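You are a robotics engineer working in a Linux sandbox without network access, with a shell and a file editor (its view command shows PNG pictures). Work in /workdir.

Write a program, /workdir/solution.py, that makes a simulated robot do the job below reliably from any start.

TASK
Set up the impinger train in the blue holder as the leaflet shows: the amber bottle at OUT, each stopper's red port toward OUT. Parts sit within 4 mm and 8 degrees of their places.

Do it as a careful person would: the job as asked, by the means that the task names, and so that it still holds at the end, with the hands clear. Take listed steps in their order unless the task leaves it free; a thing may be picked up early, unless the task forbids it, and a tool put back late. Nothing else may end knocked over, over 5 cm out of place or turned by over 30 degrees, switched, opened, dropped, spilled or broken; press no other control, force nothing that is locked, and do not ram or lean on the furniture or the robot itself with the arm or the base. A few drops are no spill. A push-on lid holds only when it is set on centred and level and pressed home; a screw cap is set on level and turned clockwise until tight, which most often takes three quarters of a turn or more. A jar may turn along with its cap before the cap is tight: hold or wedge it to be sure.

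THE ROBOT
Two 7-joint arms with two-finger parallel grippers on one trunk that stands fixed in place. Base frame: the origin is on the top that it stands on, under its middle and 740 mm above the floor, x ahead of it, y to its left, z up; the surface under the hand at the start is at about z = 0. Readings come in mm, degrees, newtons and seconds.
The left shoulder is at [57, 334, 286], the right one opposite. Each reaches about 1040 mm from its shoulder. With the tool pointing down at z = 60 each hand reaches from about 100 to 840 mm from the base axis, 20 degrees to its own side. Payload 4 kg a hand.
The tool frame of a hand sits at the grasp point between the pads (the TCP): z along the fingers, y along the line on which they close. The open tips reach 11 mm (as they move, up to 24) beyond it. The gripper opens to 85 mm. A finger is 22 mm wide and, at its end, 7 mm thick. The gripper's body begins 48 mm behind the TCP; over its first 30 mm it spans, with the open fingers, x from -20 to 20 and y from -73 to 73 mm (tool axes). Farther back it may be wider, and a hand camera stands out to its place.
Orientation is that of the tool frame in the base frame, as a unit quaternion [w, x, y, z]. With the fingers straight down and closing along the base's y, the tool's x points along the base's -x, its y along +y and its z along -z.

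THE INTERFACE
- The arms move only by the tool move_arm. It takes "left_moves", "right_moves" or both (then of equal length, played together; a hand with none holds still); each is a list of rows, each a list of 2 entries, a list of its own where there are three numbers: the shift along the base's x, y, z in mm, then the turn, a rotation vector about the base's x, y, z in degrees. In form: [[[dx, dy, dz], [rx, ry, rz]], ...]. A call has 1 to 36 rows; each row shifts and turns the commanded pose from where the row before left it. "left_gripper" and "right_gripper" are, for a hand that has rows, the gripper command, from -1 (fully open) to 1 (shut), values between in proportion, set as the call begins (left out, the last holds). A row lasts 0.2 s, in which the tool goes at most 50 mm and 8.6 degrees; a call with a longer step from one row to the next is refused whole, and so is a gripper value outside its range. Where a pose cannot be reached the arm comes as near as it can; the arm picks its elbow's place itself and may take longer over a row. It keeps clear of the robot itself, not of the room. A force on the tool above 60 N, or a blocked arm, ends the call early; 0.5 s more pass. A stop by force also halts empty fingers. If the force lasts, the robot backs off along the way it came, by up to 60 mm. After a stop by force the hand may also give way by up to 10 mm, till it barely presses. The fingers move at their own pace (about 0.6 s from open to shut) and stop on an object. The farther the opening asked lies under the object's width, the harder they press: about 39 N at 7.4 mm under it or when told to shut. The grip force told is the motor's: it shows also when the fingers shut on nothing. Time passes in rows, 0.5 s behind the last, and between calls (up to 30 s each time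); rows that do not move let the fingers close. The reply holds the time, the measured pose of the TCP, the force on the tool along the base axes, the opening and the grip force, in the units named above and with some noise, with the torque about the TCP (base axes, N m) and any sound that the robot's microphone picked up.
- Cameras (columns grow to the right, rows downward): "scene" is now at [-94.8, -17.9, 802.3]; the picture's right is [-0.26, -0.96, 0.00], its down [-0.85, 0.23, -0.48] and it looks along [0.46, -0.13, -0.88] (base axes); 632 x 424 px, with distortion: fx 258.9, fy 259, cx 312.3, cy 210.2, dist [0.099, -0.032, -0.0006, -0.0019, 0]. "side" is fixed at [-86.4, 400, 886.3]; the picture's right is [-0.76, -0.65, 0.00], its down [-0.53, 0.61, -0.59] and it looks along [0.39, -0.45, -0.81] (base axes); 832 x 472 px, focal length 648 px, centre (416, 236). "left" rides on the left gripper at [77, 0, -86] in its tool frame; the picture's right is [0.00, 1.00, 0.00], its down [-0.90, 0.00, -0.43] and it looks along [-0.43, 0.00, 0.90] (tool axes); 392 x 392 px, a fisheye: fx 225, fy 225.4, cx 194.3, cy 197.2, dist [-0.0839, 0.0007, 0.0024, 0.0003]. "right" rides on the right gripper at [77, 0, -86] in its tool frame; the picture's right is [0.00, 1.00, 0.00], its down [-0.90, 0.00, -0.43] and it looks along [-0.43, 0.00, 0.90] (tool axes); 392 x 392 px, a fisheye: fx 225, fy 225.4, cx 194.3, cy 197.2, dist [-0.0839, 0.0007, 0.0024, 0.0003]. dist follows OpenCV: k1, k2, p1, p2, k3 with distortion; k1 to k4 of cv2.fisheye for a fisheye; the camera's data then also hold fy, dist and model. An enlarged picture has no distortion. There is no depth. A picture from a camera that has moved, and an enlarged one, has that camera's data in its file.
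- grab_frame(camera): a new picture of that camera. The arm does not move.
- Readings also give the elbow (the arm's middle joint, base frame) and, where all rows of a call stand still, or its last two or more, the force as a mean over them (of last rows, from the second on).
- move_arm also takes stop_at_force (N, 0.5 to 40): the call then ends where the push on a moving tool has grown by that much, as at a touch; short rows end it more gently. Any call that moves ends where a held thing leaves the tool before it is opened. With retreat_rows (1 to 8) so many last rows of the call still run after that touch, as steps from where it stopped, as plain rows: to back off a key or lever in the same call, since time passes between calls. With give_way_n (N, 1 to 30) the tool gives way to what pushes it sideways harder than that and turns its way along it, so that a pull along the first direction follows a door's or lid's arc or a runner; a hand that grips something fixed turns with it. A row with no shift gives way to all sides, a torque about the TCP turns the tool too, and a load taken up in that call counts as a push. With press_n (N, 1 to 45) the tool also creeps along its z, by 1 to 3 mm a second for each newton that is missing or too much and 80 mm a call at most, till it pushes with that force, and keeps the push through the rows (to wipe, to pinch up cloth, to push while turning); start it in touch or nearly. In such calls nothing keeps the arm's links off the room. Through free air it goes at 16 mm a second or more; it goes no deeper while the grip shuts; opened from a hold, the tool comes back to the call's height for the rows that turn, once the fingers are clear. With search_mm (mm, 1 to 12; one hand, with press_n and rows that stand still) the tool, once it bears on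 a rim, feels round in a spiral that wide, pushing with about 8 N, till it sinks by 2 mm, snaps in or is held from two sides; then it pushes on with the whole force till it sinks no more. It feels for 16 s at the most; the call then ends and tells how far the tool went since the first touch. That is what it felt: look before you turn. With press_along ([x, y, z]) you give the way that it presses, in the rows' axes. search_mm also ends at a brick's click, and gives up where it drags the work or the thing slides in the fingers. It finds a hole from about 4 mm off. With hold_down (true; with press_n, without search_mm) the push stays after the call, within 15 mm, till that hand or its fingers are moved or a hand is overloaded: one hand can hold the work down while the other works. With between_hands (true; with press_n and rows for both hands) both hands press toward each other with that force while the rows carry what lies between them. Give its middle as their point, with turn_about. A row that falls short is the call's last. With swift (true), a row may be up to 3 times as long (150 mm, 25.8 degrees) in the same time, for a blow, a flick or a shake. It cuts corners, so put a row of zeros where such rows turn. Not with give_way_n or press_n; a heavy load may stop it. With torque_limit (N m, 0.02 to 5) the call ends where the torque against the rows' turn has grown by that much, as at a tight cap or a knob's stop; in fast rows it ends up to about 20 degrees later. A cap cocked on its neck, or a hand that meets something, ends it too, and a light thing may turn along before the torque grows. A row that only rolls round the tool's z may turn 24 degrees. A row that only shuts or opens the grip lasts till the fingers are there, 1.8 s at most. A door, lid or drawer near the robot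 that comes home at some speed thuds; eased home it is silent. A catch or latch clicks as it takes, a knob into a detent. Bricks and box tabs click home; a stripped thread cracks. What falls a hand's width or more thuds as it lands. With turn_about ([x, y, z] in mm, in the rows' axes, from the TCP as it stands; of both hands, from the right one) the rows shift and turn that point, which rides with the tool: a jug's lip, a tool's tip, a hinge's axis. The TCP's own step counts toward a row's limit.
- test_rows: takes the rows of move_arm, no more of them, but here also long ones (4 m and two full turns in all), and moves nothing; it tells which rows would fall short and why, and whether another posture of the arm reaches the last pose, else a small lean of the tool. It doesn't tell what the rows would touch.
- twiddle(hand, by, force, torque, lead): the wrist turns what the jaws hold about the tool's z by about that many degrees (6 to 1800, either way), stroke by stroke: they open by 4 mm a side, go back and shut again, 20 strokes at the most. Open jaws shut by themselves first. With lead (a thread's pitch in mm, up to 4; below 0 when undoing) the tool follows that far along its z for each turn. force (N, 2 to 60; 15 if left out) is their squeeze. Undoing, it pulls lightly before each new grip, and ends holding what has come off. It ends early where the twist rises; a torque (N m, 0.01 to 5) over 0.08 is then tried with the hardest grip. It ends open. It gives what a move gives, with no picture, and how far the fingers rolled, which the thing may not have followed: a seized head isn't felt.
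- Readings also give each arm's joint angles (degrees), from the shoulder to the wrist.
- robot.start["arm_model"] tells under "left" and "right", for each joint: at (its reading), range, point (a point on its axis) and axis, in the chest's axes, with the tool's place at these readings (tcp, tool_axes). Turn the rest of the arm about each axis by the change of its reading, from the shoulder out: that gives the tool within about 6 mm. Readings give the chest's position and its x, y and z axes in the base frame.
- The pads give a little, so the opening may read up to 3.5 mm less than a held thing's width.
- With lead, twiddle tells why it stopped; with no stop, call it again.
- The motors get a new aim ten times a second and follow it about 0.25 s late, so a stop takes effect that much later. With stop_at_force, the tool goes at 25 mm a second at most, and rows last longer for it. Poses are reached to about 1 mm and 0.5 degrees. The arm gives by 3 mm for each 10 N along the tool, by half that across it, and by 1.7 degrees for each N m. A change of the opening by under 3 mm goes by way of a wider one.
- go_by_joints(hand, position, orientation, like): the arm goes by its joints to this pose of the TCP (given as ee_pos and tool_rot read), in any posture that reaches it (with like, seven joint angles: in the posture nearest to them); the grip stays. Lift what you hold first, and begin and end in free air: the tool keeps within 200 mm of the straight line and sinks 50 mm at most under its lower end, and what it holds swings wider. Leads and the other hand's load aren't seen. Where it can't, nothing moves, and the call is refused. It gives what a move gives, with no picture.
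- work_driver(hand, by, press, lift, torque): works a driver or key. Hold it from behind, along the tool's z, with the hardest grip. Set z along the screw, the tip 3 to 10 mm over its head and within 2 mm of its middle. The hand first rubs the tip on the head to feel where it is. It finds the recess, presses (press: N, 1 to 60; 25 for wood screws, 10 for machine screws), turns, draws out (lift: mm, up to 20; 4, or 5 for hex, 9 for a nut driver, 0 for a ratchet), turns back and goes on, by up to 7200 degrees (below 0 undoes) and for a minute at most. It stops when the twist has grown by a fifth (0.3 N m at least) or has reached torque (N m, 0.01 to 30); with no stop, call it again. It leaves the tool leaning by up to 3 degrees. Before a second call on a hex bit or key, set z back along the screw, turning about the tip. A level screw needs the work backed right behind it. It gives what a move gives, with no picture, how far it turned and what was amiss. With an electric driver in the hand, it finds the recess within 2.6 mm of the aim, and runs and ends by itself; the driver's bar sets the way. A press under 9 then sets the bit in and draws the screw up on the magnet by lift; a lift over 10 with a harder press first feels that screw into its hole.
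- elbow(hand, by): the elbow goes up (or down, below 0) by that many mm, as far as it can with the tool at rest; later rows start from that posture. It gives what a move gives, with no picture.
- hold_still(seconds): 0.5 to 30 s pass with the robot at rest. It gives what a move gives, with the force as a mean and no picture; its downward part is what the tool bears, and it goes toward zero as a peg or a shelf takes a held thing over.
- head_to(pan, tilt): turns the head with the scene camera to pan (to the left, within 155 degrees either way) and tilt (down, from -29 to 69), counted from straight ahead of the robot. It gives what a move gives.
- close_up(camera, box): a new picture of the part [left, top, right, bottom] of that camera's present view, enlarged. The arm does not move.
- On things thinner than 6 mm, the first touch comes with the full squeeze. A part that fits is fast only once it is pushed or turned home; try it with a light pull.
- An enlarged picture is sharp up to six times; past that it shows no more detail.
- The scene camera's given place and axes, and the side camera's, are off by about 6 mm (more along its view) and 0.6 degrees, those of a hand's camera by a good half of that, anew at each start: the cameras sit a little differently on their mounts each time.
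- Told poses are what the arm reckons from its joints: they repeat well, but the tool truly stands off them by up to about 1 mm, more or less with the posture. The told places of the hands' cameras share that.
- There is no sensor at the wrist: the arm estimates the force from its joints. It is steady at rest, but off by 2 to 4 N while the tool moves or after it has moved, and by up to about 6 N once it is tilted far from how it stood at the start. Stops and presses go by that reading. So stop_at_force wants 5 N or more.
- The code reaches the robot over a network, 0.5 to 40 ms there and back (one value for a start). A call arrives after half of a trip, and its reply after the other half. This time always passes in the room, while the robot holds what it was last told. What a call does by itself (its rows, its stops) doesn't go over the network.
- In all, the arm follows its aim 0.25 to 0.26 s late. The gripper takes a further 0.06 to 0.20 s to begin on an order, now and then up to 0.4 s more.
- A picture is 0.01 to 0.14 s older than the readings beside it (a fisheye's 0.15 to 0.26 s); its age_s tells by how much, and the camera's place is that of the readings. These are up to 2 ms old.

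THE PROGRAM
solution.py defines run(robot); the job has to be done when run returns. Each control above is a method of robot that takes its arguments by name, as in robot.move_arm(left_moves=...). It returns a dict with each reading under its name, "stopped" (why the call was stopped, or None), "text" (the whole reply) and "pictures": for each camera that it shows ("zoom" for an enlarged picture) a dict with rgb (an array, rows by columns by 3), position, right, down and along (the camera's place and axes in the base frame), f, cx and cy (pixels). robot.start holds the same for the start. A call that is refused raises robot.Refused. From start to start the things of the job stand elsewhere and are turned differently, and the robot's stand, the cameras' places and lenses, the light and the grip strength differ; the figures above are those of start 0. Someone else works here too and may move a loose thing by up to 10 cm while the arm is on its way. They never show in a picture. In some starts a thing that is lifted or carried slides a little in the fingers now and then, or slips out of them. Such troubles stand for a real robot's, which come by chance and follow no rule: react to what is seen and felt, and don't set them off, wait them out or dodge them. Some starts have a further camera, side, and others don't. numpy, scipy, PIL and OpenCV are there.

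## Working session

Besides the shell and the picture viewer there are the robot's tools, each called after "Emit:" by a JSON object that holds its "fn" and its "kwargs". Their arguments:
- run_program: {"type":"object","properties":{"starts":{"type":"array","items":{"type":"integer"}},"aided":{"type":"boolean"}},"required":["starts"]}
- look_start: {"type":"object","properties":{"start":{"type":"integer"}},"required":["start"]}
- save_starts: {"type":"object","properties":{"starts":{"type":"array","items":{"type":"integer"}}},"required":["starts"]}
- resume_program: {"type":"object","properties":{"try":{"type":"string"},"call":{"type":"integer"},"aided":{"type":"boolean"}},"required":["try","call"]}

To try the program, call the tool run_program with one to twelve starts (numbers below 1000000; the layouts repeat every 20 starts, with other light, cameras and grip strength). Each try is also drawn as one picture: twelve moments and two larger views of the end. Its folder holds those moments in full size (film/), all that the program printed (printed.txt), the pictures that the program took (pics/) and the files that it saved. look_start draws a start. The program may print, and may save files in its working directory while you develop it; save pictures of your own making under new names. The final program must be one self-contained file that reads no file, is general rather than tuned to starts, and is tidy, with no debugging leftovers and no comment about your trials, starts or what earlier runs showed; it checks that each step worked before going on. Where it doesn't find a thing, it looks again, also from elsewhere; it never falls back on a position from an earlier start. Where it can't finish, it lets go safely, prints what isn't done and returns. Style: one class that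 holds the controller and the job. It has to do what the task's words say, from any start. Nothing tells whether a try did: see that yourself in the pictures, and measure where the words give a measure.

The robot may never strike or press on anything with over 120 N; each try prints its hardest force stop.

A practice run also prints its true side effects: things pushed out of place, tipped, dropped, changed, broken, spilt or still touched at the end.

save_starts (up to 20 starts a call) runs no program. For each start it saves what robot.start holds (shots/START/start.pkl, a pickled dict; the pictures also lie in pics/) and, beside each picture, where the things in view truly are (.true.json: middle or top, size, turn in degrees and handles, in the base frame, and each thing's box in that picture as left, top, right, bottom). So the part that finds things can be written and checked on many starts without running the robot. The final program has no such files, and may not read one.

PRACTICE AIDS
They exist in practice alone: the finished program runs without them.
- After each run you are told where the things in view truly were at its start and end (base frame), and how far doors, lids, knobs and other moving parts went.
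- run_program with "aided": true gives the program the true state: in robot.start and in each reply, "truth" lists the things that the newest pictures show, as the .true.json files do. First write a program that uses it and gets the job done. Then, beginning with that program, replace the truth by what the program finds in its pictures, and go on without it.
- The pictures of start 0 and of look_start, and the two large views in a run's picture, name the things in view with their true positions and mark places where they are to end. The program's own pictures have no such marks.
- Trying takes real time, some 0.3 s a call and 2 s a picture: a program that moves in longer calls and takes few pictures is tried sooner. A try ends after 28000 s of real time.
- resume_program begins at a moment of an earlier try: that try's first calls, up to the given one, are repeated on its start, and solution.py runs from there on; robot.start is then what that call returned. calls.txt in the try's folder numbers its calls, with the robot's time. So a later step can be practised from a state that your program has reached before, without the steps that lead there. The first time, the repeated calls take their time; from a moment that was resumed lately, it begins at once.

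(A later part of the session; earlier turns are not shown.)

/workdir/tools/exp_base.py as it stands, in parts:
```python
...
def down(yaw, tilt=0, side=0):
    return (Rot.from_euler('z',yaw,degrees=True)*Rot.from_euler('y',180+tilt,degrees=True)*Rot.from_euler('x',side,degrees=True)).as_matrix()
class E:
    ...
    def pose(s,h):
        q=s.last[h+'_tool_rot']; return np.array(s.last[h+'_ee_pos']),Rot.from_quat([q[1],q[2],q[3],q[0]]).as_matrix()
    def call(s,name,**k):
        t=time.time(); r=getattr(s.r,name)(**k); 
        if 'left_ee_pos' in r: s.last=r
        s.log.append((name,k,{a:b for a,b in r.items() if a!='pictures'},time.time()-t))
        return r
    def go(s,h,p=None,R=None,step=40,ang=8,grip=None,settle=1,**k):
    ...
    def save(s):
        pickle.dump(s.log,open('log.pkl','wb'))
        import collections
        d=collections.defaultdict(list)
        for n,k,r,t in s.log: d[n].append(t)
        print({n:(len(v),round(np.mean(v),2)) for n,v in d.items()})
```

View /workdir/tmp/a.png

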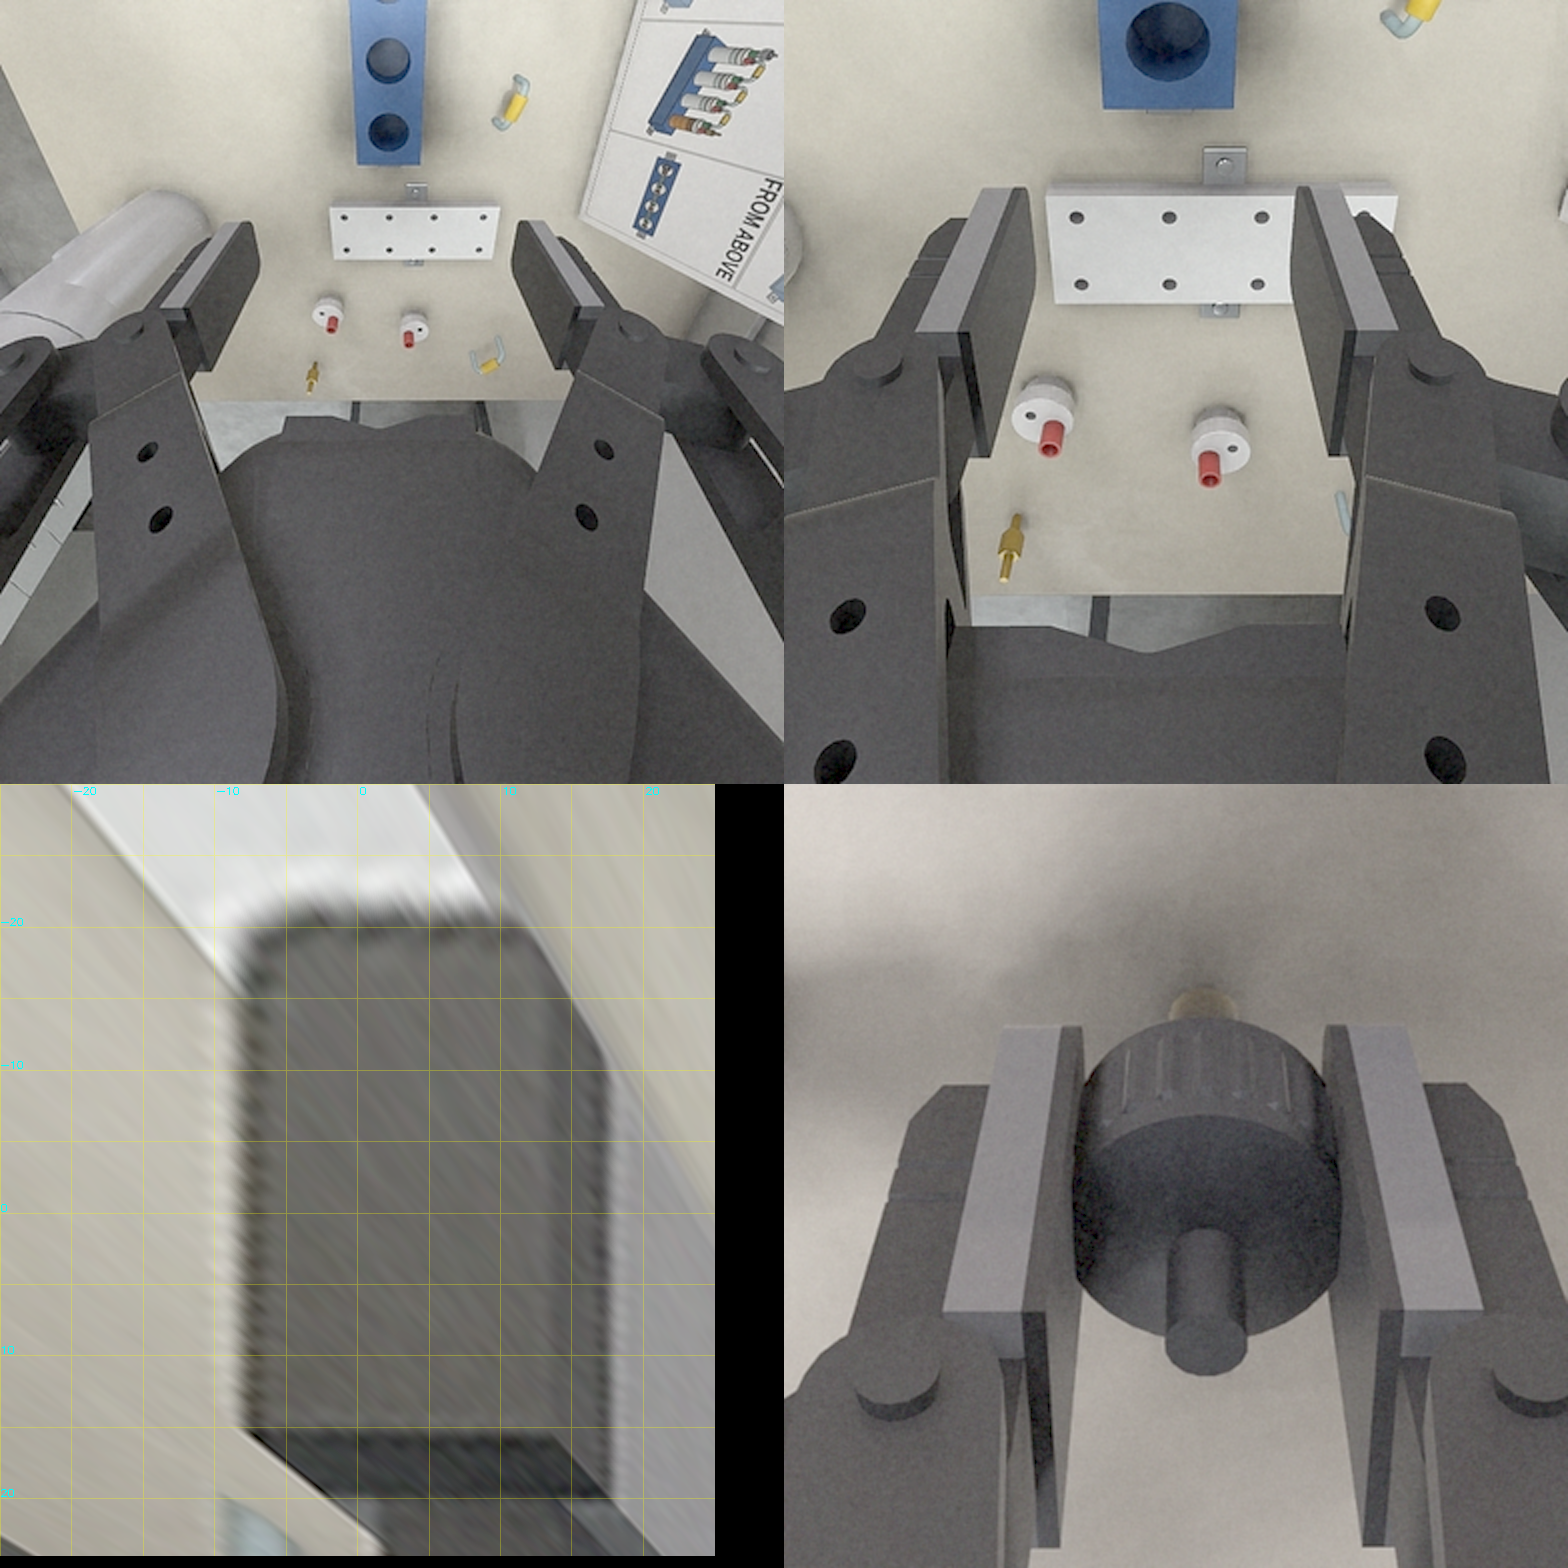

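```bash
cd /workdir; cat tools/exp_base.py - > solution.py <<'EOF'
def g(w): return 1-2*w/85
BASE={'left':np.array([60,330.]),'right':np.array([60,-330.])}
def wrap(a): return (a+180)%360-180
def travel(e,h,p1,yaw1):
    p0,R0=e.pose(h); p1=np.array(p1,float)
    yaw0=np.degrees(np.arctan2(-R0[1,0],-R0[0,0]))
    def cyl(p): d=p[:2]-BASE[h]; return np.array([np.hypot(*d),np.degrees(np.arctan2(d[1],d[0])),p[2]])
    a,b=cyl(p0),cyl(p1); r0=wrap(yaw0-a[1]-180); r1=wrap(yaw1-b[1]-180)
    q7=e.last[h+'_joint angles'][6]*(1 if h=='right' else -1)
    if abs(r0-q7)>180: r0+=360*np.sign(q7-r0)
    dy=r1-r0+b[1]-a[1]
    n=int(max(abs(dy)/20,np.hypot(np.linalg.norm((b-a)[[0,2]]),np.radians(b[1]-a[1])*max(a[0],b[0]))/45))+1
    n=max(n,int(abs(dy)/8.4)+1)
    P=[np.r_[BASE[h]+c[0]*np.array([np.cos(np.radians(c[1])),np.sin(np.radians(c[1]))]),c[2]] for c in np.linspace(a,b,n+1)]
    rows=[[list(P[i+1]-P[i]),[0,0,dy/n]] for i in range(n)]+[[[0,0,0],[0,0,0]]]
    for i in range(0,len(rows),36):
        r=e.call('move_arm',**{h+'_moves':rows[i:i+36]})
    print(h,'t',r['t'],r['stopped'],'err',np.round(e.pose(h)[0]-p1,1),'rho',round(r0),round(r1),'q',r[h+'_joint angles'],r[h+'_elbow'])
def run(robot):
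    e=E(robot); tags=[]
    def zoom(tag,*a):
        r=e.zoom(*a); p=list(r['pictures'].values())[0]; tags.append((tag,a[0],p,{k:v for k,v in e.last.items() if k not in('pictures','text')}))
    T=[t['centre'] for t in robot.start['truth'] if t['name']=='dip tube']
    H=np.r_[np.mean(T,0)[:2]-[30,370],42]
    for h,s in(('left',1),('right',-1)):
        e.go(h,e.pose(h)[0]*[1,1,0]+[0,0,400])
    for h,s in sorted((('left',1),('right',-1)),key=lambda a:-e.pose(a[0])[0][1]*a[1]):
        p,R=e.pose(h); tgt=np.array([300,s*620,420]); az=np.degrees(np.arctan2(s*290,240))
        try:
            r=e.call('go_by_joints',hand=h,position=list(tgt),orientation=list(np.roll(Rot.from_matrix(down(az+180-s*90)).as_quat(),1)),like=[-s*az,10,0,80,0,90,90])
            print(r['text'][:200],r[h+'_joint angles'])
        except robot.Refused as x: print('refused',x)
    for h in BASE:
        p,R=e.pose(h)
        for s in(-1,1): zoom('pad85',h,p+R@[0,s*45,-8],28)
        for w in(40,0):
            e.go(h,grip=g(w),settle=4); zoom(f'pad{w}',h,p+R[:,2]*5,w/2+22)
        e.go(h,grip=-1,settle=2)
    pan=np.degrees(np.arctan2(H[1],H[0]+90))
    e.call('head_to',pan=float(pan),tilt=64)
    e.lens['scene']=e.call('grab_frame',camera='scene')['pictures']['scene']; tags.append(('head','scene',e.lens['scene'],{}))
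    for x in(170,450):
        for dy in(-330,0,330): zoom('tile','scene',np.array([x,H[1]+dy,20]),185)
    park={h:e.pose(h) for h in BASE}
    for h,s in(('left',1),('right',-1)):
        pts=[(x,H[1]+dy) for dy,x in((330*s,170),(330*s,430),(0,430),(0,170),(-330*s,170),(-330*s,430)) if (H[1]+dy)*s>-60]
        for x,y in pts:
            d=np.array([x,y])-BASE[h]; az=np.degrees(np.arctan2(d[1],d[0])); r=np.clip(np.hypot(*d)-77,200,500)
            travel(e,h,np.r_[BASE[h]+d/np.hypot(*d)*r,400],az+180)
            zoom('survey',h,np.array([x,y,20]),215)
        if np.linalg.norm(H[:2]-BASE[h])<560:
            d=H[:2]-BASE[h]; az=np.degrees(np.arctan2(d[1],d[0]))
            for yaw in(180,90*s):
                travel(e,h,np.r_[H[:2]+down(yaw)[:2,0]*-60,250],yaw); zoom('holder',h,H,135)
        travel(e,h,park[h][0],np.degrees(np.arctan2(s*290,240))+180)
    pickle.dump(tags,open('tags.pkl','wb'))
    e.save()
EOF
```

```text
(no output)
```

Emit:
{"fn": "run_program", "kwargs": {"starts": [0,1,2,3,4,5,6,7,8,9], "aided": true}}

```text
start 0: the program ran to its end; ended at 58 s after 48 calls; force stops 0; side effects: none; picture: runs/006_start0/film.png
truly, at the start (base frame, mm): clear impinger bottle middle [170.0, 21.0, 50.0], turned -149.0 degrees; impinger stopper middle [450.0, 21.0, 20.0], turned -122.0 degrees; dip tube middle [285.0, 260.0, 64.0], turned 90.0 degrees; clear impinger bottle middle [260.0, 191.0, 50.0], turned -116.0 degrees; impinger stopper middle [371.0, 109.0, 20.0], turned 95.0 degrees; dip tube middle [325.0, 260.0, 64.0], turned 90.0 degrees; clear impinger bottle middle [256.0, 81.0, 50.0], turned 178.0 degrees; impinger stopper middle [237.0, -455.0, 20.0], turned -38.0 degrees; dip tube middle [365.0, 260.0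, 64.0], turned 90.0 degrees; amber impinger bottle middle [399.0, 170.0, 50.0], turned 105.0 degrees; impinger stopper middle [347.0, -483.0, 20.0], turned -150.0 degrees; dip tube middle [405.0, 260.0, 64.0], turned 90.0 degrees; glass bend middle [385.0, -56.0, 20.0], turned 86.0 degrees; glass bend middle [430.0, -183.0, 20.0], turned -110.0 degrees; glass bend middle [450.0, -537.0, 20.0], turned -137.0 degrees; inlet filter middle [445.0, -62.0, 23.0], turned 58.0 degrees
truly, at the end (base frame, mm): clear impinger bottle middle [170.0, 21.0, 50.0], turned -149.0 degrees; impinger stopper middle [450.0, 21.0, 20.0], turned -122.0 degrees; dip tube middle [285.0, 260.0, 64.0], turned 90.0 degrees; clear impinger bottle middle [260.0, 191.0, 50.0], turned -116.0 degrees; impinger stopper middle [371.0, 109.0, 20.0], turned 95.0 degrees; dip tube middle [325.0, 260.0, 64.0], turned 90.0 degrees; clear impinger bottle middle [256.0, 81.0, 50.0], turned 178.0 degrees; impinger stopper middle [237.0, -455.0, 20.0], turned -38.0 degrees; dip tube middle [365.0, 260.0, 64.0], turned 90.0 degrees; amber impinger bottle middle [399.0, 170.0, 50.0], turned 105.0 degrees; impinger stopper middle [347.0, -483.0, 20.0], turned -150.0 degrees; dip tube middle [405.0, 260.0, 64.0], turned 90.0 degrees; glass bend middle [385.0, -56.0, 20.0], turned 86.0 degrees; glass bend middle [430.0, -183.0, 20.0], turned -110.0 degrees; glass bend middle [450.0, -537.0, 20.0], turned -137.0 degrees; inlet filter middle [445.0, -62.0, 23.0], turned 58.0 degrees
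 419.9]
left_tool_rot: [0.0, 0.941, -0.34, 0.0]
left_ft_force: [-1.8, 0.5, -1.1]
left_moment: [-0.18, -0.33, 0.1]
left_width: 85.1
left_grip_force: 0.1
left_joint an [-48.5, 8.5, 2.5, 76.4, -0.3, 95.1, 90.5]
left t 12.8 err [-0.1  0.   0. ] [0. 0. 0.] q [-53.0, 8.8, -2.9, 76.2, 0.5, 95.1, 89.9] F [-1.3, 0.6, -0.4] w 40.3 0.1
left t 14.8 err [0. 0. 0.] [0. 0. 0.] q [-53.0, 8.8, -2.9, 76.2, 0.5, 95.1, 89.9] F [-1.2, 0.7, -0.6] w 0.0 26.2
left t 16.5 err [ 0.1  0.  -0.1] [0. 0. 0.] q [-53.0, 8.8, -2.9, 76.2, 0.5, 95.0, 89.9] F [-0.9, 0.2, -0.4] w 85.1 0.1
right t 18.4 err [0. 0. 0.] [0. 0. 0.] q [-48.5, 8.6, 2.5, 76.4, -0.3, 95.1, 90.6] F [-2.1, -1.6, -0.3] w 40.3 0.1
right t 20.4 err [ 0.   0.  -0.1] [0. 0. 0.] q [-48.5, 8.6, 2.5, 76.4, -0.3, 95.1, 90.6] F [-1.9, -1.3, 0.1] w 0.0 26.9
right t 22.1 err [0.  0.1 0. ] [0. 0. 0.] q [-48.5, 8.6, 2.5, 76.4, -0.3, 95.1, 90.6] F [-1.7, -1.2, -0.1] w 85.1 0.0
left t 27.0 None err [-0.2  0.3  0.7] rho -90 0 q [-16.6, -21.6, -35.0, 101.3, -12.3, 96.6, 26.9] [-94.0, 290.9, 676.1]
left t 28.7 None err [ 0.2 -0.5 -0.3] rho 0 0 q [-25.7, 0.5, -42.1, 89.1, 0.5, 90.5, 0.0] [57.0, 335.8, 707.1]
left t 31.8 None err [-0.4 -0.3 -0.1] rho 0 66 q [39.8, 32.5, -43.8, 82.5, 22.8, 73.9, -84.9] [234.9, 193.0, 643.0]
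left t 34.7 None err [ 0.3 -0.1  0.3] rho 66 -34 q [17.1, 39.8, -69.6, 86.9, 37.7, 79.3, 0.6] [315.9, 261.0, 613.0]
left t 39.6 None err [0.  0.6 0.7] rho -34 0 q [-83.2, 12.6, -43.0, 74.9, 8.6, 96.0, -8.5] [63.1, 418.1, 696.9]
right t 42.5 None err [-0.2  0.3  0.1] rho 90 0 q [-53.9, -15.9, -5.5, 102.3, -1.5, 93.3, 3.6] [-12.9, -240.0, 689.9]
right t 44.3 None err [ 0.2 -0.1 -0.3] rho 0 0 q [-38.5, 0.0, -21.7, 89.5, 0.2, 90.7, 0.0] [55.2, -333.0, 707.0]
right t 46.4 None err [-0.1  0.1 -0.3] rho 0 0 q [-9.7, 9.1, -48.1, 82.7, 6.7, 91.1, -7.0] [120.0, -348.0, 701.9]
right t 48.3 None err [-0.4  0.2  0.9] rho 0 0 q [-1.2, -22.6, -36.1, 101.3, -13.1, 97.0, 28.9] [-105.0, -333.1, 673.0]
right t 50.8 None err [ 1.3 -0.8 -1.2] rho 0 -48 q [-63.8, -15.5, -94.0, 114.2, -17.1, 65.8, -23.4] [-3.0, -229.1, 690.1]
right t 53.7 None err [-0.4 -0.1  0.6] rho -48 58 q [-93.7, -8.3, -115.2, 113.2, -8.3, 63.6, 72.1] [50.1, -262.1, 701.0]
right t 57.7 None err [11.2 14.1 -4. ] rho 58 0 q [-175.5, -24.8, -91.8, 76.4, -25.3, 101.2, 32.0] [241.1, -303.9, 665.0]
{'move_arm': (20, np.float64(1.76)), 'go_by_joints': (2, np.float64(3.93)), 'close_up': (24, np.float64(1.11)), 'head_to': (1, np.float64(0.72)), 'grab_frame': (1, np.float64(1.08))}

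start 1: the program ran to its end; ended at 66 s after 48 calls; force stops 0; side effects: none; picture: runs/006_start1/film.png
truly, at the start (base frame, mm): clear impinger bottle middle [175.0, -175.0, 50.0], turned -65.0 degrees; impinger stopper middle [393.0, -168.0, 20.0], turned 156.0 degrees; dip tube middle [285.0, 60.0, 64.0], turned 90.0 degrees; clear impinger bottle middle [68.0, -101.0, 50.0], turned -32.0 degrees; impinger stopper middle [511.0, -73.0, 20.0], turned -113.0 degrees; dip tube middle [325.0, 60.0, 64.0], turned 90.0 degrees; clear impinger bottle middle [264.0, -99.0, 50.0], turned -91.0 degrees; impinger stopper middle [159.0, -542.0, 20.0], turned -91.0 degrees; dip tube middle [365.0, 60.0, 64.0], turned 90.0 degrees; amber impinger bottle middle [212.0, -11.0, 50.0], turned -13.0 degrees; impinger stopper middle [360.0, -771.0, 20.0], turned 2.0 degrees; dip tube middle [405.0, 60.0, 64.0], turned 90.0 degrees; glass bend middle [146.0, -650.0, 20.0], turned -12.0 degrees; glass bend middle [410.0, -248.0, 20.0], turned 77.0 degrees; glass bend middle [203.0, -697.0, 20.0], turned -101.0 degrees; inlet filter middle [267.0, -354.0, 23.0], turned 110.0 degrees
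truly, at the end (base frame, mm): clear impinger bottle middle [175.0, -175.0, 50.0], turned -65.0 degrees; impinger stopper middle [393.0, -168.0, 20.0], turned 156.0 degrees; dip tube middle [285.0, 60.0, 64.0], turned 90.0 degrees; clear impinger bottle middle [68.0, -101.0, 50.0], turned -32.0 degrees; impinger stopper middle [511.0, -73.0, 20.0], turned -113.0 degrees; dip tube middle [325.0, 60.0, 64.0], turned 90.0 degrees; clear impinger bottle middle [264.0, -99.0, 50.0], turned -91.0 degrees; impinger stopper middle [159.0, -542.0, 20.0], turned -91.0 degrees; dip tube middle [365.0, 60.0, 64.0], turned 90.0 degrees; amber impinger bottle middle [212.0, -11.0, 50.0], turned -13.0 degrees; impinger stopper middle [360.0, -771.0, 20.0], turned 2.0 degrees; dip tube middle [405.0, 60.0, 64.0], turned 90.0 degrees; glass bend middle [146.0, -650.0, 20.0], turned -12.0 degrees; glass bend middle [410.0, -248.0, 20.0], turned 77.0 degrees; glass bend middle [203.0, -697.0, 20.0], turned -101.0 degrees; inlet filter middle [267.0, -354.0, 23.0], turned 110.0 degrees
[300.3, 620.2, 420.1]
left_tool_rot: [0.001, 0.941, -0.337, 0.0]
left_ft_force: [-1.6, -1.1, -0.7]
left_moment: [0.13, -0.28, 0.19]
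left_width: 85.2
left_grip_force: 0.0
left_join [-50.8, 8.8, -0.2, 76.1, -0.1, 95.2, 90.0]
left t 21.6 err [ 0.3  0.  -0.1] [0. 0. 0.] q [-50.8, 8.8, -0.2, 76.1, 0.0, 95.2, 90.0] F [-1.4, -0.9, -0.4] w 40.4 0.1
left t 23.5 err [-0.1  0.   0. ] [0. 0. 0.] q [-50.8, 8.8, -0.2, 76.1, 0.0, 95.2, 90.0] F [-1.6, -0.9, -0.3] w 0.0 16.3
left t 25.2 err [0.1 0.  0. ] [0. 0. 0.] q [-50.8, 8.8, -0.2, 76.1, 0.0, 95.2, 90.0] F [-1.6, -1.1, -0.2] w 85.2 0.1
right t 27.2 err [0.  0.  0.1] [0. 0. 0.] q [-49.2, 8.7, 1.9, 76.3, -0.4, 95.1, 90.5] F [-1.3, -0.6, -0.8] w 40.0 0.1
right t 29.1 err [0. 0. 0.] [0. 0. 0.] q [-49.2, 8.7, 1.9, 76.3, -0.4, 95.1, 90.5] F [-1.1, -0.5, -1.2] w 0.0 18.3
right t 30.9 err [0.  0.  0.4] [0. 0. 0.] q [-49.2, 8.7, 1.9, 76.2, -0.4, 95.2, 90.5] F [-1.9, -0.4, 0.1] w 85.2 0.2
left t 36.5 None err [-0.8 -0.4  0.1] rho -90 0 q [2.2, -14.3, -49.2, 96.1, -10.9, 93.2, 19.5] [-48.9, 342.0, 692.0]
left t 38.5 None err [1.  0.2 0.2] rho 0 0 q [3.6, 19.4, -53.7, 73.8, 15.5, 94.1, -14.5] [195.0, 330.1, 684.0]
left t 42.4 None err [-1.  -0.3 -0.2] rho 0 0 q [-62.2, 9.2, -14.4, 76.0, 2.3, 95.0, -2.3] [86.1, 391.1, 701.1]
right t 46.0 None err [-0.6  0.4  0.7] rho 90 0 q [-62.1, -8.8, 7.0, 97.2, 1.1, 91.7, -1.6] [26.1, -277.1, 702.1]
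right t 48.0 None err [ 0.5  0.1 -0.4] rho 0 0 q [-43.9, 12.8, -5.0, 74.9, 1.0, 92.4, -0.8] [123.0, -397.9, 696.0]
right t 50.4 None err [-0.6 -0.2  0.7] rho 0 0 q [-21.0, -2.6, -22.6, 91.6, -0.6, 90.6, 1.5] [37.9, -327.8, 706.1]
right t 51.7 None err [-0.4 -0.1 -0.1] rho 0 0 q [-23.5, -17.2, -21.1, 101.9, -6.0, 93.9, 13.3] [-58.1, -285.0, 687.1]
right t 54.1 None err [-0.2 -0.2  0. ] rho 0 0 q [-0.5, -5.4, -64.3, 91.3, -4.9, 91.1, 8.6] [14.0, -339.1, 703.9]
right t 56.0 None err [ 1.1 -0.2 -0.6] rho 0 0 q [10.7, 24.1, -54.3, 68.6, 19.6, 96.4, -17.0] [226.0, -306.8, 671.9]
right t 58.6 None err [-0.9  0.8  0. ] rho 0 -6 q [-36.1, -13.7, -31.9, 127.0, -7.9, 65.1, 8.1] [-26.9, -274.0, 693.9]
right t 61.5 None err [ 0.2 -0.2  0.3] rho -6 99 q [-26.5, -2.3, -16.6, 120.0, -0.6, 62.3, 100.6] [40.0, -326.9, 705.9]
right t 65.6 None err [-0.6 -0.6  0.1] rho 99 0 q [-43.7, 8.5, 8.7, 76.6, -1.4, 95.0, 1.5] [101.8, -377.1, 702.0]
{'move_arm': (20, np.float64(1.81)), 'go_by_joints': (2, np.float64(6.99)), 'close_up': (24, np.float64(1.17)), 'head_to': (1, np.float64(1.31)), 'grab_frame': (1, np.float64(1.77))}

start 2: the program ran to its end; ended at 68 s after 48 calls; force stops 0; side effects: none; picture: runs/006_start2/film.png
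truly, at the start (base frame, mm): clear impinger bottle middle [224.0, 392.0, 50.0], turned -155.0 degrees; impinger stopper middle [425.0, 294.0, 20.0], turned -175.0 degrees; dip tube middle [285.0, 460.0, 64.0], turned 90.0 degrees; clear impinger bottle middle [240.0, 301.0, 50.0], turned -144.0 degrees; impinger stopper middle [527.0, 402.0, 20.0], turned -159.0 degrees; dip tube middle [325.0, 460.0, 64.0], turned 90.0 degrees; clear impinger bottle middle [430.0, 206.0, 50.0], turned 115.0 degrees; impinger stopper middle [211.0, -242.0, 20.0], turned -124.0 degrees; dip tube middle [365.0, 460.0, 64.0], turned 90.0 degrees; amber impinger bottle middle [323.0, 327.0, 50.0], turned -48.0 degrees; impinger stopper middle [404.0, -347.0, 20.0], turned -145.0 degrees; dip tube middle [405.0, 460.0, 64.0], turned 90.0 degrees; glass bend middle [192.0, -346.0, 20.0], turned -79.0 degrees; glass bend middle [211.0, -157.0, 20.0], turned -114.0 degrees; glass bend middle [493.0, -166.0, 20.0], turned 144.0 degrees; inlet filter middle [245.0, 186.0, 23.0], turned 128.0 degrees
truly, at the end (base frame, mm): clear impinger bottle middle [224.0, 392.0, 50.0], turned -155.0 degrees; impinger stopper middle [425.0, 294.0, 20.0], turned -175.0 degrees; dip tube middle [285.0, 460.0, 64.0], turned 90.0 degrees; clear impinger bottle middle [240.0, 301.0, 50.0], turned -144.0 degrees; impinger stopper middle [527.0, 402.0, 20.0], turned -159.0 degrees; dip tube middle [325.0, 460.0, 64.0], turned 90.0 degrees; clear impinger bottle middle [430.0, 206.0, 50.0], turned 115.0 degrees; impinger stopper middle [211.0, -242.0, 20.0], turned -124.0 degrees; dip tube middle [365.0, 460.0, 64.0], turned 90.0 degrees; amber impinger bottle middle [323.0, 327.0, 50.0], turned -48.0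 degrees; impinger stopper middle [404.0, -347.0, 20.0], turned -145.0 degrees; dip tube middle [405.0, 460.0, 64.0], turned 90.0 degrees; glass bend middle [192.0, -346.0, 20.0], turned -79.0 degrees; glass bend middle [211.0, -157.0, 20.0], turned -114.0 degrees; glass bend middle [493.0, -166.0, 20.0], turned 144.0 degrees; inlet filter middle [245.0, 186.0, 23.0], turned 128.0 degrees
pos: [300.2, 619.6, 419.7]
left_tool_rot: [0.0, 0.941, -0.337, -0.002]
left_ft_force: [0.3, 0.5, 0.4]
left_moment: [0.01, 0.06, 0.01]
left_width: 85.3
left_grip_force: 0.1
left_joint a [-50.8, 8.7, -0.2, 76.3, 0.1, 95.0, 90.2]
left t 22.4 err [0. 0. 0.] [0. 0. 0.] q [-50.5, 8.7, -0.2, 76.3, 0.2, 95.1, 89.7] F [0.3, 0.6, 0.4] w 39.4 0.1
left t 24.4 err [0. 0. 0.] [0. 0. 0.] q [-50.5, 8.7, -0.2, 76.3, 0.2, 95.1, 89.7] F [0.1, 0.8, 0.3] w 0.0 28.1
left t 26.4 err [0. 0. 0.] [0. 0. 0.] q [-50.5, 8.7, -0.2, 76.3, 0.2, 95.1, 89.7] F [-0.1, 0.8, 0.3] w 85.3 0.0
right t 28.6 err [-0.9 -0.2  1. ] [0. 0. 0.] q [-50.8, 8.7, -0.2, 76.2, 0.1, 95.2, 90.3] F [-1.1, 0.8, 0.3] w 40.8 0.0
right t 30.6 err [ 0.   0.  -0.1] [0. 0. 0.] q [-50.8, 8.7, -0.2, 76.2, 0.1, 95.2, 90.3] F [-1.1, 0.5, 0.7] w 0.0 22.4
right t 32.3 err [0. 0. 0.] [0. 0. 0.] q [-50.8, 8.7, -0.2, 76.2, 0.1, 95.2, 90.3] F [-0.8, 0.1, 1.9] w 85.3 0.1
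left t 36.5 None err [-0.2 -0.1 -0.3] rho -90 0 q [-52.3, -15.9, -8.2, 102.2, -2.2, 93.3, 5.2] [-15.1, 240.9, 689.9]
left t 38.2 None err [0.  0.2 0.4] rho 0 0 q [-38.5, -0.8, -23.7, 90.2, -0.5, 90.7, 1.3] [48.8, 328.9, 706.9]
left t 40.4 None err [-0.3  0.5 -0.8] rho 0 0 q [-6.8, 11.2, -49.5, 81.2, 8.6, 91.5, -9.2] [134.9, 346.9, 700.0]
left t 42.4 None err [-0.1 -0.2  0.1] rho 0 0 q [0.1, -22.8, -36.3, 101.4, -13.4, 96.9, 29.5] [-107.0, 337.0, 671.9]
left t 44.9 None err [ 0.6 -0.  -0.5] rho 0 51 q [-65.2, -20.5, -93.9, 111.8, -21.8, 68.3, -20.4] [-15.1, 195.8, 678.1]
left t 47.9 None err [ 0.  -0.2 -0.4] rho 51 -55 q [-93.8, -10.8, -116.7, 111.6, -10.7, 64.2, 71.3] [50.9, 245.1, 698.0]
left t 52.1 None err [ 11.  -13.2  -4.4] rho -55 0 q [-175.4, -28.6, -85.6, 76.5, -29.5, 103.6, 36.4] [266.2, 301.9, 652.1]
right t 55.6 None err [0.  0.2 0.4] rho 90 0 q [-19.8, -21.0, -34.3, 101.3, -11.5, 96.2, 25.3] [-87.1, -283.9, 677.0]
right t 57.2 None err [ 0.5  0.2 -0.6] rho 0 0 q [-27.9, -0.6, -40.3, 90.0, -0.3, 90.3, 0.9] [48.8, -332.2, 707.0]
right t 60.4 None err [-0.9 -0.2 -0.1] rho 0 -65 q [36.5, 30.6, -45.7, 86.1, 22.5, 72.7, -84.9] [233.0, -211.1, 650.0]
right t 63.3 None err [0.2 0.  0.4] rho -65 35 q [13.7, 38.3, -70.8, 89.9, 36.9, 78.3, 1.7] [311.0, -279.1, 620.0]
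right t 68.0 None err [-0.5  0.4 -0.5] rho 35 0 q [-85.1, 12.6, -45.0, 75.4, 8.7, 95.5, -8.8] [59.9, -417.1, 698.2]
{'move_arm': (20, np.float64(1.81)), 'go_by_joints': (2, np.float64(7.11)), 'close_up': (24, np.float64(1.29)), 'head_to': (1, np.float64(1.51)), 'grab_frame': (1, np.float64(1.25))}

start 3: the program ran to its end; ended at 62 s after 44 calls; force stops 0; side effects: none; picture: runs/006_start3/film.png
truly, at the start (base frame, mm): clear impinger bottle middle [157.0, -355.0, 50.0], turned 135.0 degrees; impinger stopper middle [444.0, -279.0, 20.0], turned -175.0 degrees; dip tube middle [285.0, -40.0, 64.0], turned 90.0 degrees; clear impinger bottle middle [241.0, -97.0, 50.0], turned -123.0 degrees; impinger stopper middle [438.0, -171.0, 20.0], turned -42.0 degrees; dip tube middle [325.0, -40.0, 64.0], turned 90.0 degrees; clear impinger bottle middle [382.0, -260.0, 50.0], turned 179.0 degrees; impinger stopper middle [341.0, -727.0, 20.0], turned -133.0 degrees; dip tube middle [365.0, -40.0, 64.0], turned 90.0 degrees; amber impinger bottle middle [371.0, -188.0, 50.0], turned 100.0 degrees; impinger stopper middle [471.0, -844.0, 20.0], turned -125.0 degrees; dip tube middle [405.0, -40.0, 64.0], turned 90.0 degrees; glass bend middle [125.0, -573.0, 20.0], turned 13.0 degrees; glass bend middle [413.0, -545.0, 20.0], turned -125.0 degrees; glass bend middle [399.0, -820.0, 20.0], turned 73.0 degrees; inlet filter middle [93.0, -811.0, 23.0], turned 168.0 degrees
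truly, at the end (base frame, mm): clear impinger bottle middle [157.0, -355.0, 50.0], turned 135.0 degrees; impinger stopper middle [444.0, -279.0, 20.0], turned -175.0 degrees; dip tube middle [285.0, -40.0, 64.0], turned 90.0 degrees; clear impinger bottle middle [241.0, -97.0, 50.0], turned -123.0 degrees; impinger stopper middle [438.0, -171.0, 20.0], turned -42.0 degrees; dip tube middle [325.0, -40.0, 64.0], turned 90.0 degrees; clear impinger bottle middle [382.0, -260.0, 50.0], turned 179.0 degrees; impinger stopper middle [341.0, -727.0, 20.0], turned -133.0 degrees; dip tube middle [365.0, -40.0, 64.0], turned 90.0 degrees; amber impinger bottle middle [371.0, -188.0, 50.0], turned 100.0 degrees; impinger stopper middle [471.0, -844.0, 20.0], turned -125.0 degrees; dip tube middle [405.0, -40.0, 64.0], turned 90.0 degrees; glass bend middle [125.0, -573.0, 20.0], turned 13.0 degrees; glass bend middle [413.0, -545.0, 20.0], turned -125.0 degrees; glass bend middle [399.0, -820.0, 20.0], turned 73.0 degrees; inlet filter middle [93.0, -811.0, 23.0], turned 168.0 degrees
.9]
left_tool_rot: [0.0, -0.001, 1.0, 0.0]
left_ft_force: [-0.4, -0.6, 0.1]
left_moment: [0.1, -0.07, -0.02]
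left_width: 85.3
left_grip_force: 0.0
left_joint ang [-49.0, 8.5, 1.9, 76.4, -0.3, 94.9, 90.2]
t: 20.7
left_ee_pos: [299.6, 620.3, 420.2]
left_tool_rot: [-0.001, 0.941, -0.339, 0.0]
left_ft_force: [-0.4, -1.4, -0.1]
left_moment: [0.21, 0.09, 0.06]
left_width: 85.3
left_grip_force: 0.0
left_join [-48.4, 8.5, 2.8, 76.4, -0.4, 95.0, 90.7]
left t 22.7 err [ 0.9 -0.4 -0.3] [-0.1  0.  -0. ] q [-48.3, 8.5, 2.7, 76.4, -0.4, 95.0, 90.6] F [-0.2, -1.4, 0.4] w 40.5 0.1
left t 24.6 err [0. 0. 0.] [0. 0. 0.] q [-48.3, 8.5, 2.7, 76.4, -0.4, 95.0, 90.6] F [-0.2, -1.8, -0.3] w 0.0 30.3
left t 26.4 err [-0.1  0.  -0.1] [0. 0. 0.] q [-48.3, 8.5, 2.7, 76.5, -0.4, 95.0, 90.6] F [-0.4, -1.9, -0.4] w 85.3 0.0
right t 28.6 err [-0.1  0.   0. ] [-0.   0.   0.4] q [-49.0, 8.5, 1.9, 76.4, -0.3, 94.9, 90.6] F [0.3, -1.0, 1.8] w 40.5 0.1
right t 30.6 err [0. 0. 0.] [0. 0. 0.] q [-49.0, 8.5, 1.9, 76.4, -0.3, 94.9, 90.6] F [0.4, -1.0, 1.4] w 0.0 31.1
right t 32.3 err [ 0.   0.  -0.1] [0. 0. 0.] q [-49.0, 8.5, 1.9, 76.4, -0.3, 94.9, 90.6] F [0.2, -1.1, 1.5] w 85.3 0.0
left t 36.6 None err [-0.4  0.3 -0.4] rho -90 0 q [-44.2, 8.7, 8.1, 76.3, -1.4, 95.3, 1.5] [103.0, 378.9, 701.9]
right t 40.2 None err [-0.6 -0.4  0.7] rho 90 0 q [-56.2, 4.1, 21.5, 85.3, -1.8, 90.8, 2.5] [73.0, -360.0, 705.0]
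right t 42.3 None err [ 0.4  0.9 -0.7] rho 0 0 q [-43.7, 22.5, 7.3, 61.2, -2.6, 96.4, 2.0] [174.1, -445.9, 673.9]
right t 44.6 None err [ 0.3 -0.2  0.7] rho 0 0 q [-20.8, -1.6, -8.2, 90.9, 0.0, 90.6, 0.4] [46.0, -331.0, 706.0]
right t 46.2 None err [-0.8 -0.2 -0.1] rho 0 0 q [-34.2, -15.7, 1.6, 102.3, 0.4, 93.5, -0.1] [-37.1, -271.0, 691.1]
right t 49.6 None err [ 0.1  0.  -0.2] rho 0 0 q [4.3, -21.7, -35.4, 101.4, -12.3, 96.5, 27.2] [-98.0, -348.9, 674.9]
right t 51.6 None err [ 1.2 -0.5  0. ] rho 0 0 q [-1.4, 11.3, -44.4, 80.1, 8.0, 91.7, -8.3] [138.0, -339.1, 699.1]
right t 54.4 None err [-1.5  0.5 -0.2] rho 0 22 q [-40.6, -9.8, -14.7, 126.1, -2.8, 63.4, 27.8] [1.0, -287.0, 700.0]
right t 57.4 None err [ 0.9 -0.5 -0.2] rho 23 119 q [-35.6, 2.3, -6.7, 115.6, 0.2, 62.3, 118.4] [69.8, -343.9, 705.9]
right t 61.5 None err [-0.4  0.  -0.3] rho 118 0 q [-40.9, 8.5, 12.2, 76.7, -2.1, 95.0, 2.5] [104.0, -375.9, 701.9]
{'move_arm': (18, np.float64(1.86)), 'go_by_joints': (2, np.float64(7.71)), 'close_up': (22, np.float64(1.29)), 'head_to': (1, np.float64(1.49)), 'grab_frame': (1, np.float64(1.44))}

start 4: the program ran to its end; ended at 67 s after 48 calls; force stops 0; side effects: none; picture: runs/006_start4/film.png
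truly, at the start (base frame, mm): clear impinger bottle middle [239.0, 185.0, 50.0], turned 97.0 degrees; impinger stopper middle [368.0, 254.0, 20.0], turned -65.0 degrees; dip tube middle [285.0, 460.0, 64.0], turned 90.0 degrees; clear impinger bottle middle [152.0, 348.0, 50.0], turned 149.0 degrees; impinger stopper middle [447.0, 351.0, 20.0], turned 56.0 degrees; dip tube middle [325.0, 460.0, 64.0], turned 90.0 degrees; clear impinger bottle middle [443.0, 141.0, 50.0], turned 74.0 degrees; impinger stopper middle [306.0, -273.0, 20.0], turned 0.0 degrees; dip tube middle [365.0, 460.0, 64.0], turned 90.0 degrees; amber impinger bottle middle [270.0, 319.0, 50.0], turned -63.0 degrees; impinger stopper middle [354.0, -217.0, 20.0], turned 100.0 degrees; dip tube middle [405.0, 460.0, 64.0], turned 90.0 degrees; glass bend middle [136.0, 127.0, 20.0], turned -81.0 degrees; glass bend middle [112.0, -74.0, 20.0], turned 6.0 degrees; glass bend middle [129.0, -195.0, 20.0], turned 177.0 degrees; inlet filter middle [471.0, 35.0, 23.0], turned 118.0 degrees
truly, at the end (base frame, mm): clear impinger bottle middle [239.0, 185.0, 50.0], turned 97.0 degrees; impinger stopper middle [368.0, 254.0, 20.0], turned -65.0 degrees; dip tube middle [285.0, 460.0, 64.0], turned 90.0 degrees; clear impinger bottle middle [152.0, 348.0, 50.0], turned 149.0 degrees; impinger stopper middle [447.0, 351.0, 20.0], turned 56.0 degrees; dip tube middle [325.0, 460.0, 64.0], turned 90.0 degrees; clear impinger bottle middle [443.0, 141.0, 50.0], turned 74.0 degrees; impinger stopper middle [306.0, -273.0, 20.0], turned 0.0 degrees; dip tube middle [365.0, 460.0, 64.0], turned 90.0 degrees; amber impinger bottle middle [270.0, 319.0, 50.0], turned -63.0 degrees; impinger stopper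 middle [354.0, -217.0, 20.0], turned 100.0 degrees; dip tube middle [405.0, 460.0, 64.0], turned 90.0 degrees; glass bend middle [136.0, 127.0, 20.0], turned -81.0 degrees; glass bend middle [112.0, -74.0, 20.0], turned 6.0 degrees; glass bend middle [129.0, -195.0, 20.0], turned 177.0 degrees; inlet filter middle [471.0, 35.0, 23.0], turned 118.0 degrees
t: [0.0, 0.942, -0.336, 0.002]
left_ft_force: [0.2, -0.4, -1.0]
left_moment: [0.06, -0.17, 0.12]
left_width: 85.0
left_grip_force: 0.1
left_joint [-50.6, 8.4, 0.2, 76.6, -0.2, 94.7, 90.6]
left t 21.6 err [0. 0. 0.] [ 0.  -0.  -0.6] q [-50.3, 8.6, 0.5, 76.3, -0.2, 95.0, 90.7] F [0.1, -0.5, -0.6] w 40.2 0.1
left t 23.6 err [0. 0. 0.] [0. 0. 0.] q [-50.3, 8.6, 0.5, 76.3, -0.2, 95.0, 90.7] F [0.3, -0.7, -0.5] w 0.0 23.7
left t 25.4 err [ 0.   0.  -0.1] [-0.   0.   0.3] q [-50.3, 8.6, 0.5, 76.4, -0.2, 95.0, 90.5] F [-0.1, -0.6, -0.4] w 84.7 0.0
right t 27.4 err [ 0.1  0.1 -0.1] [ 0.  -0.  -0.4] q [-50.5, 8.4, 0.2, 76.6, -0.1, 94.7, 90.2] F [1.1, -0.3, 2.0] w 40.2 0.1
right t 29.4 err [0. 0. 0.] [0. 0. 0.] q [-50.5, 8.4, 0.2, 76.6, -0.1, 94.7, 90.2] F [1.3, 0.0, 2.0] w 0.0 24.0
right t 31.3 err [ 0.   0.  -0.1] [0. 0. 0.] q [-50.5, 8.4, 0.2, 76.6, -0.2, 94.7, 90.2] F [0.9, -0.3, 1.7] w 85.0 0.0
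left t 35.4 None err [ 0.1 -0.1  0.1] rho -90 0 q [-51.5, -15.9, -7.7, 102.2, -2.1, 93.3, 4.7] [-17.0, 242.0, 690.0]
left t 37.1 None err [-0.2 -0.7 -0.4] rho 0 0 q [-37.6, -0.8, -23.1, 90.2, -0.4, 90.8, 0.9] [50.0, 329.9, 707.0]
left t 39.3 None err [-0.3  0.9  0.4] rho 0 0 q [-6.5, 11.0, -48.7, 81.0, 8.1, 91.6, -8.5] [133.7, 346.2, 699.9]
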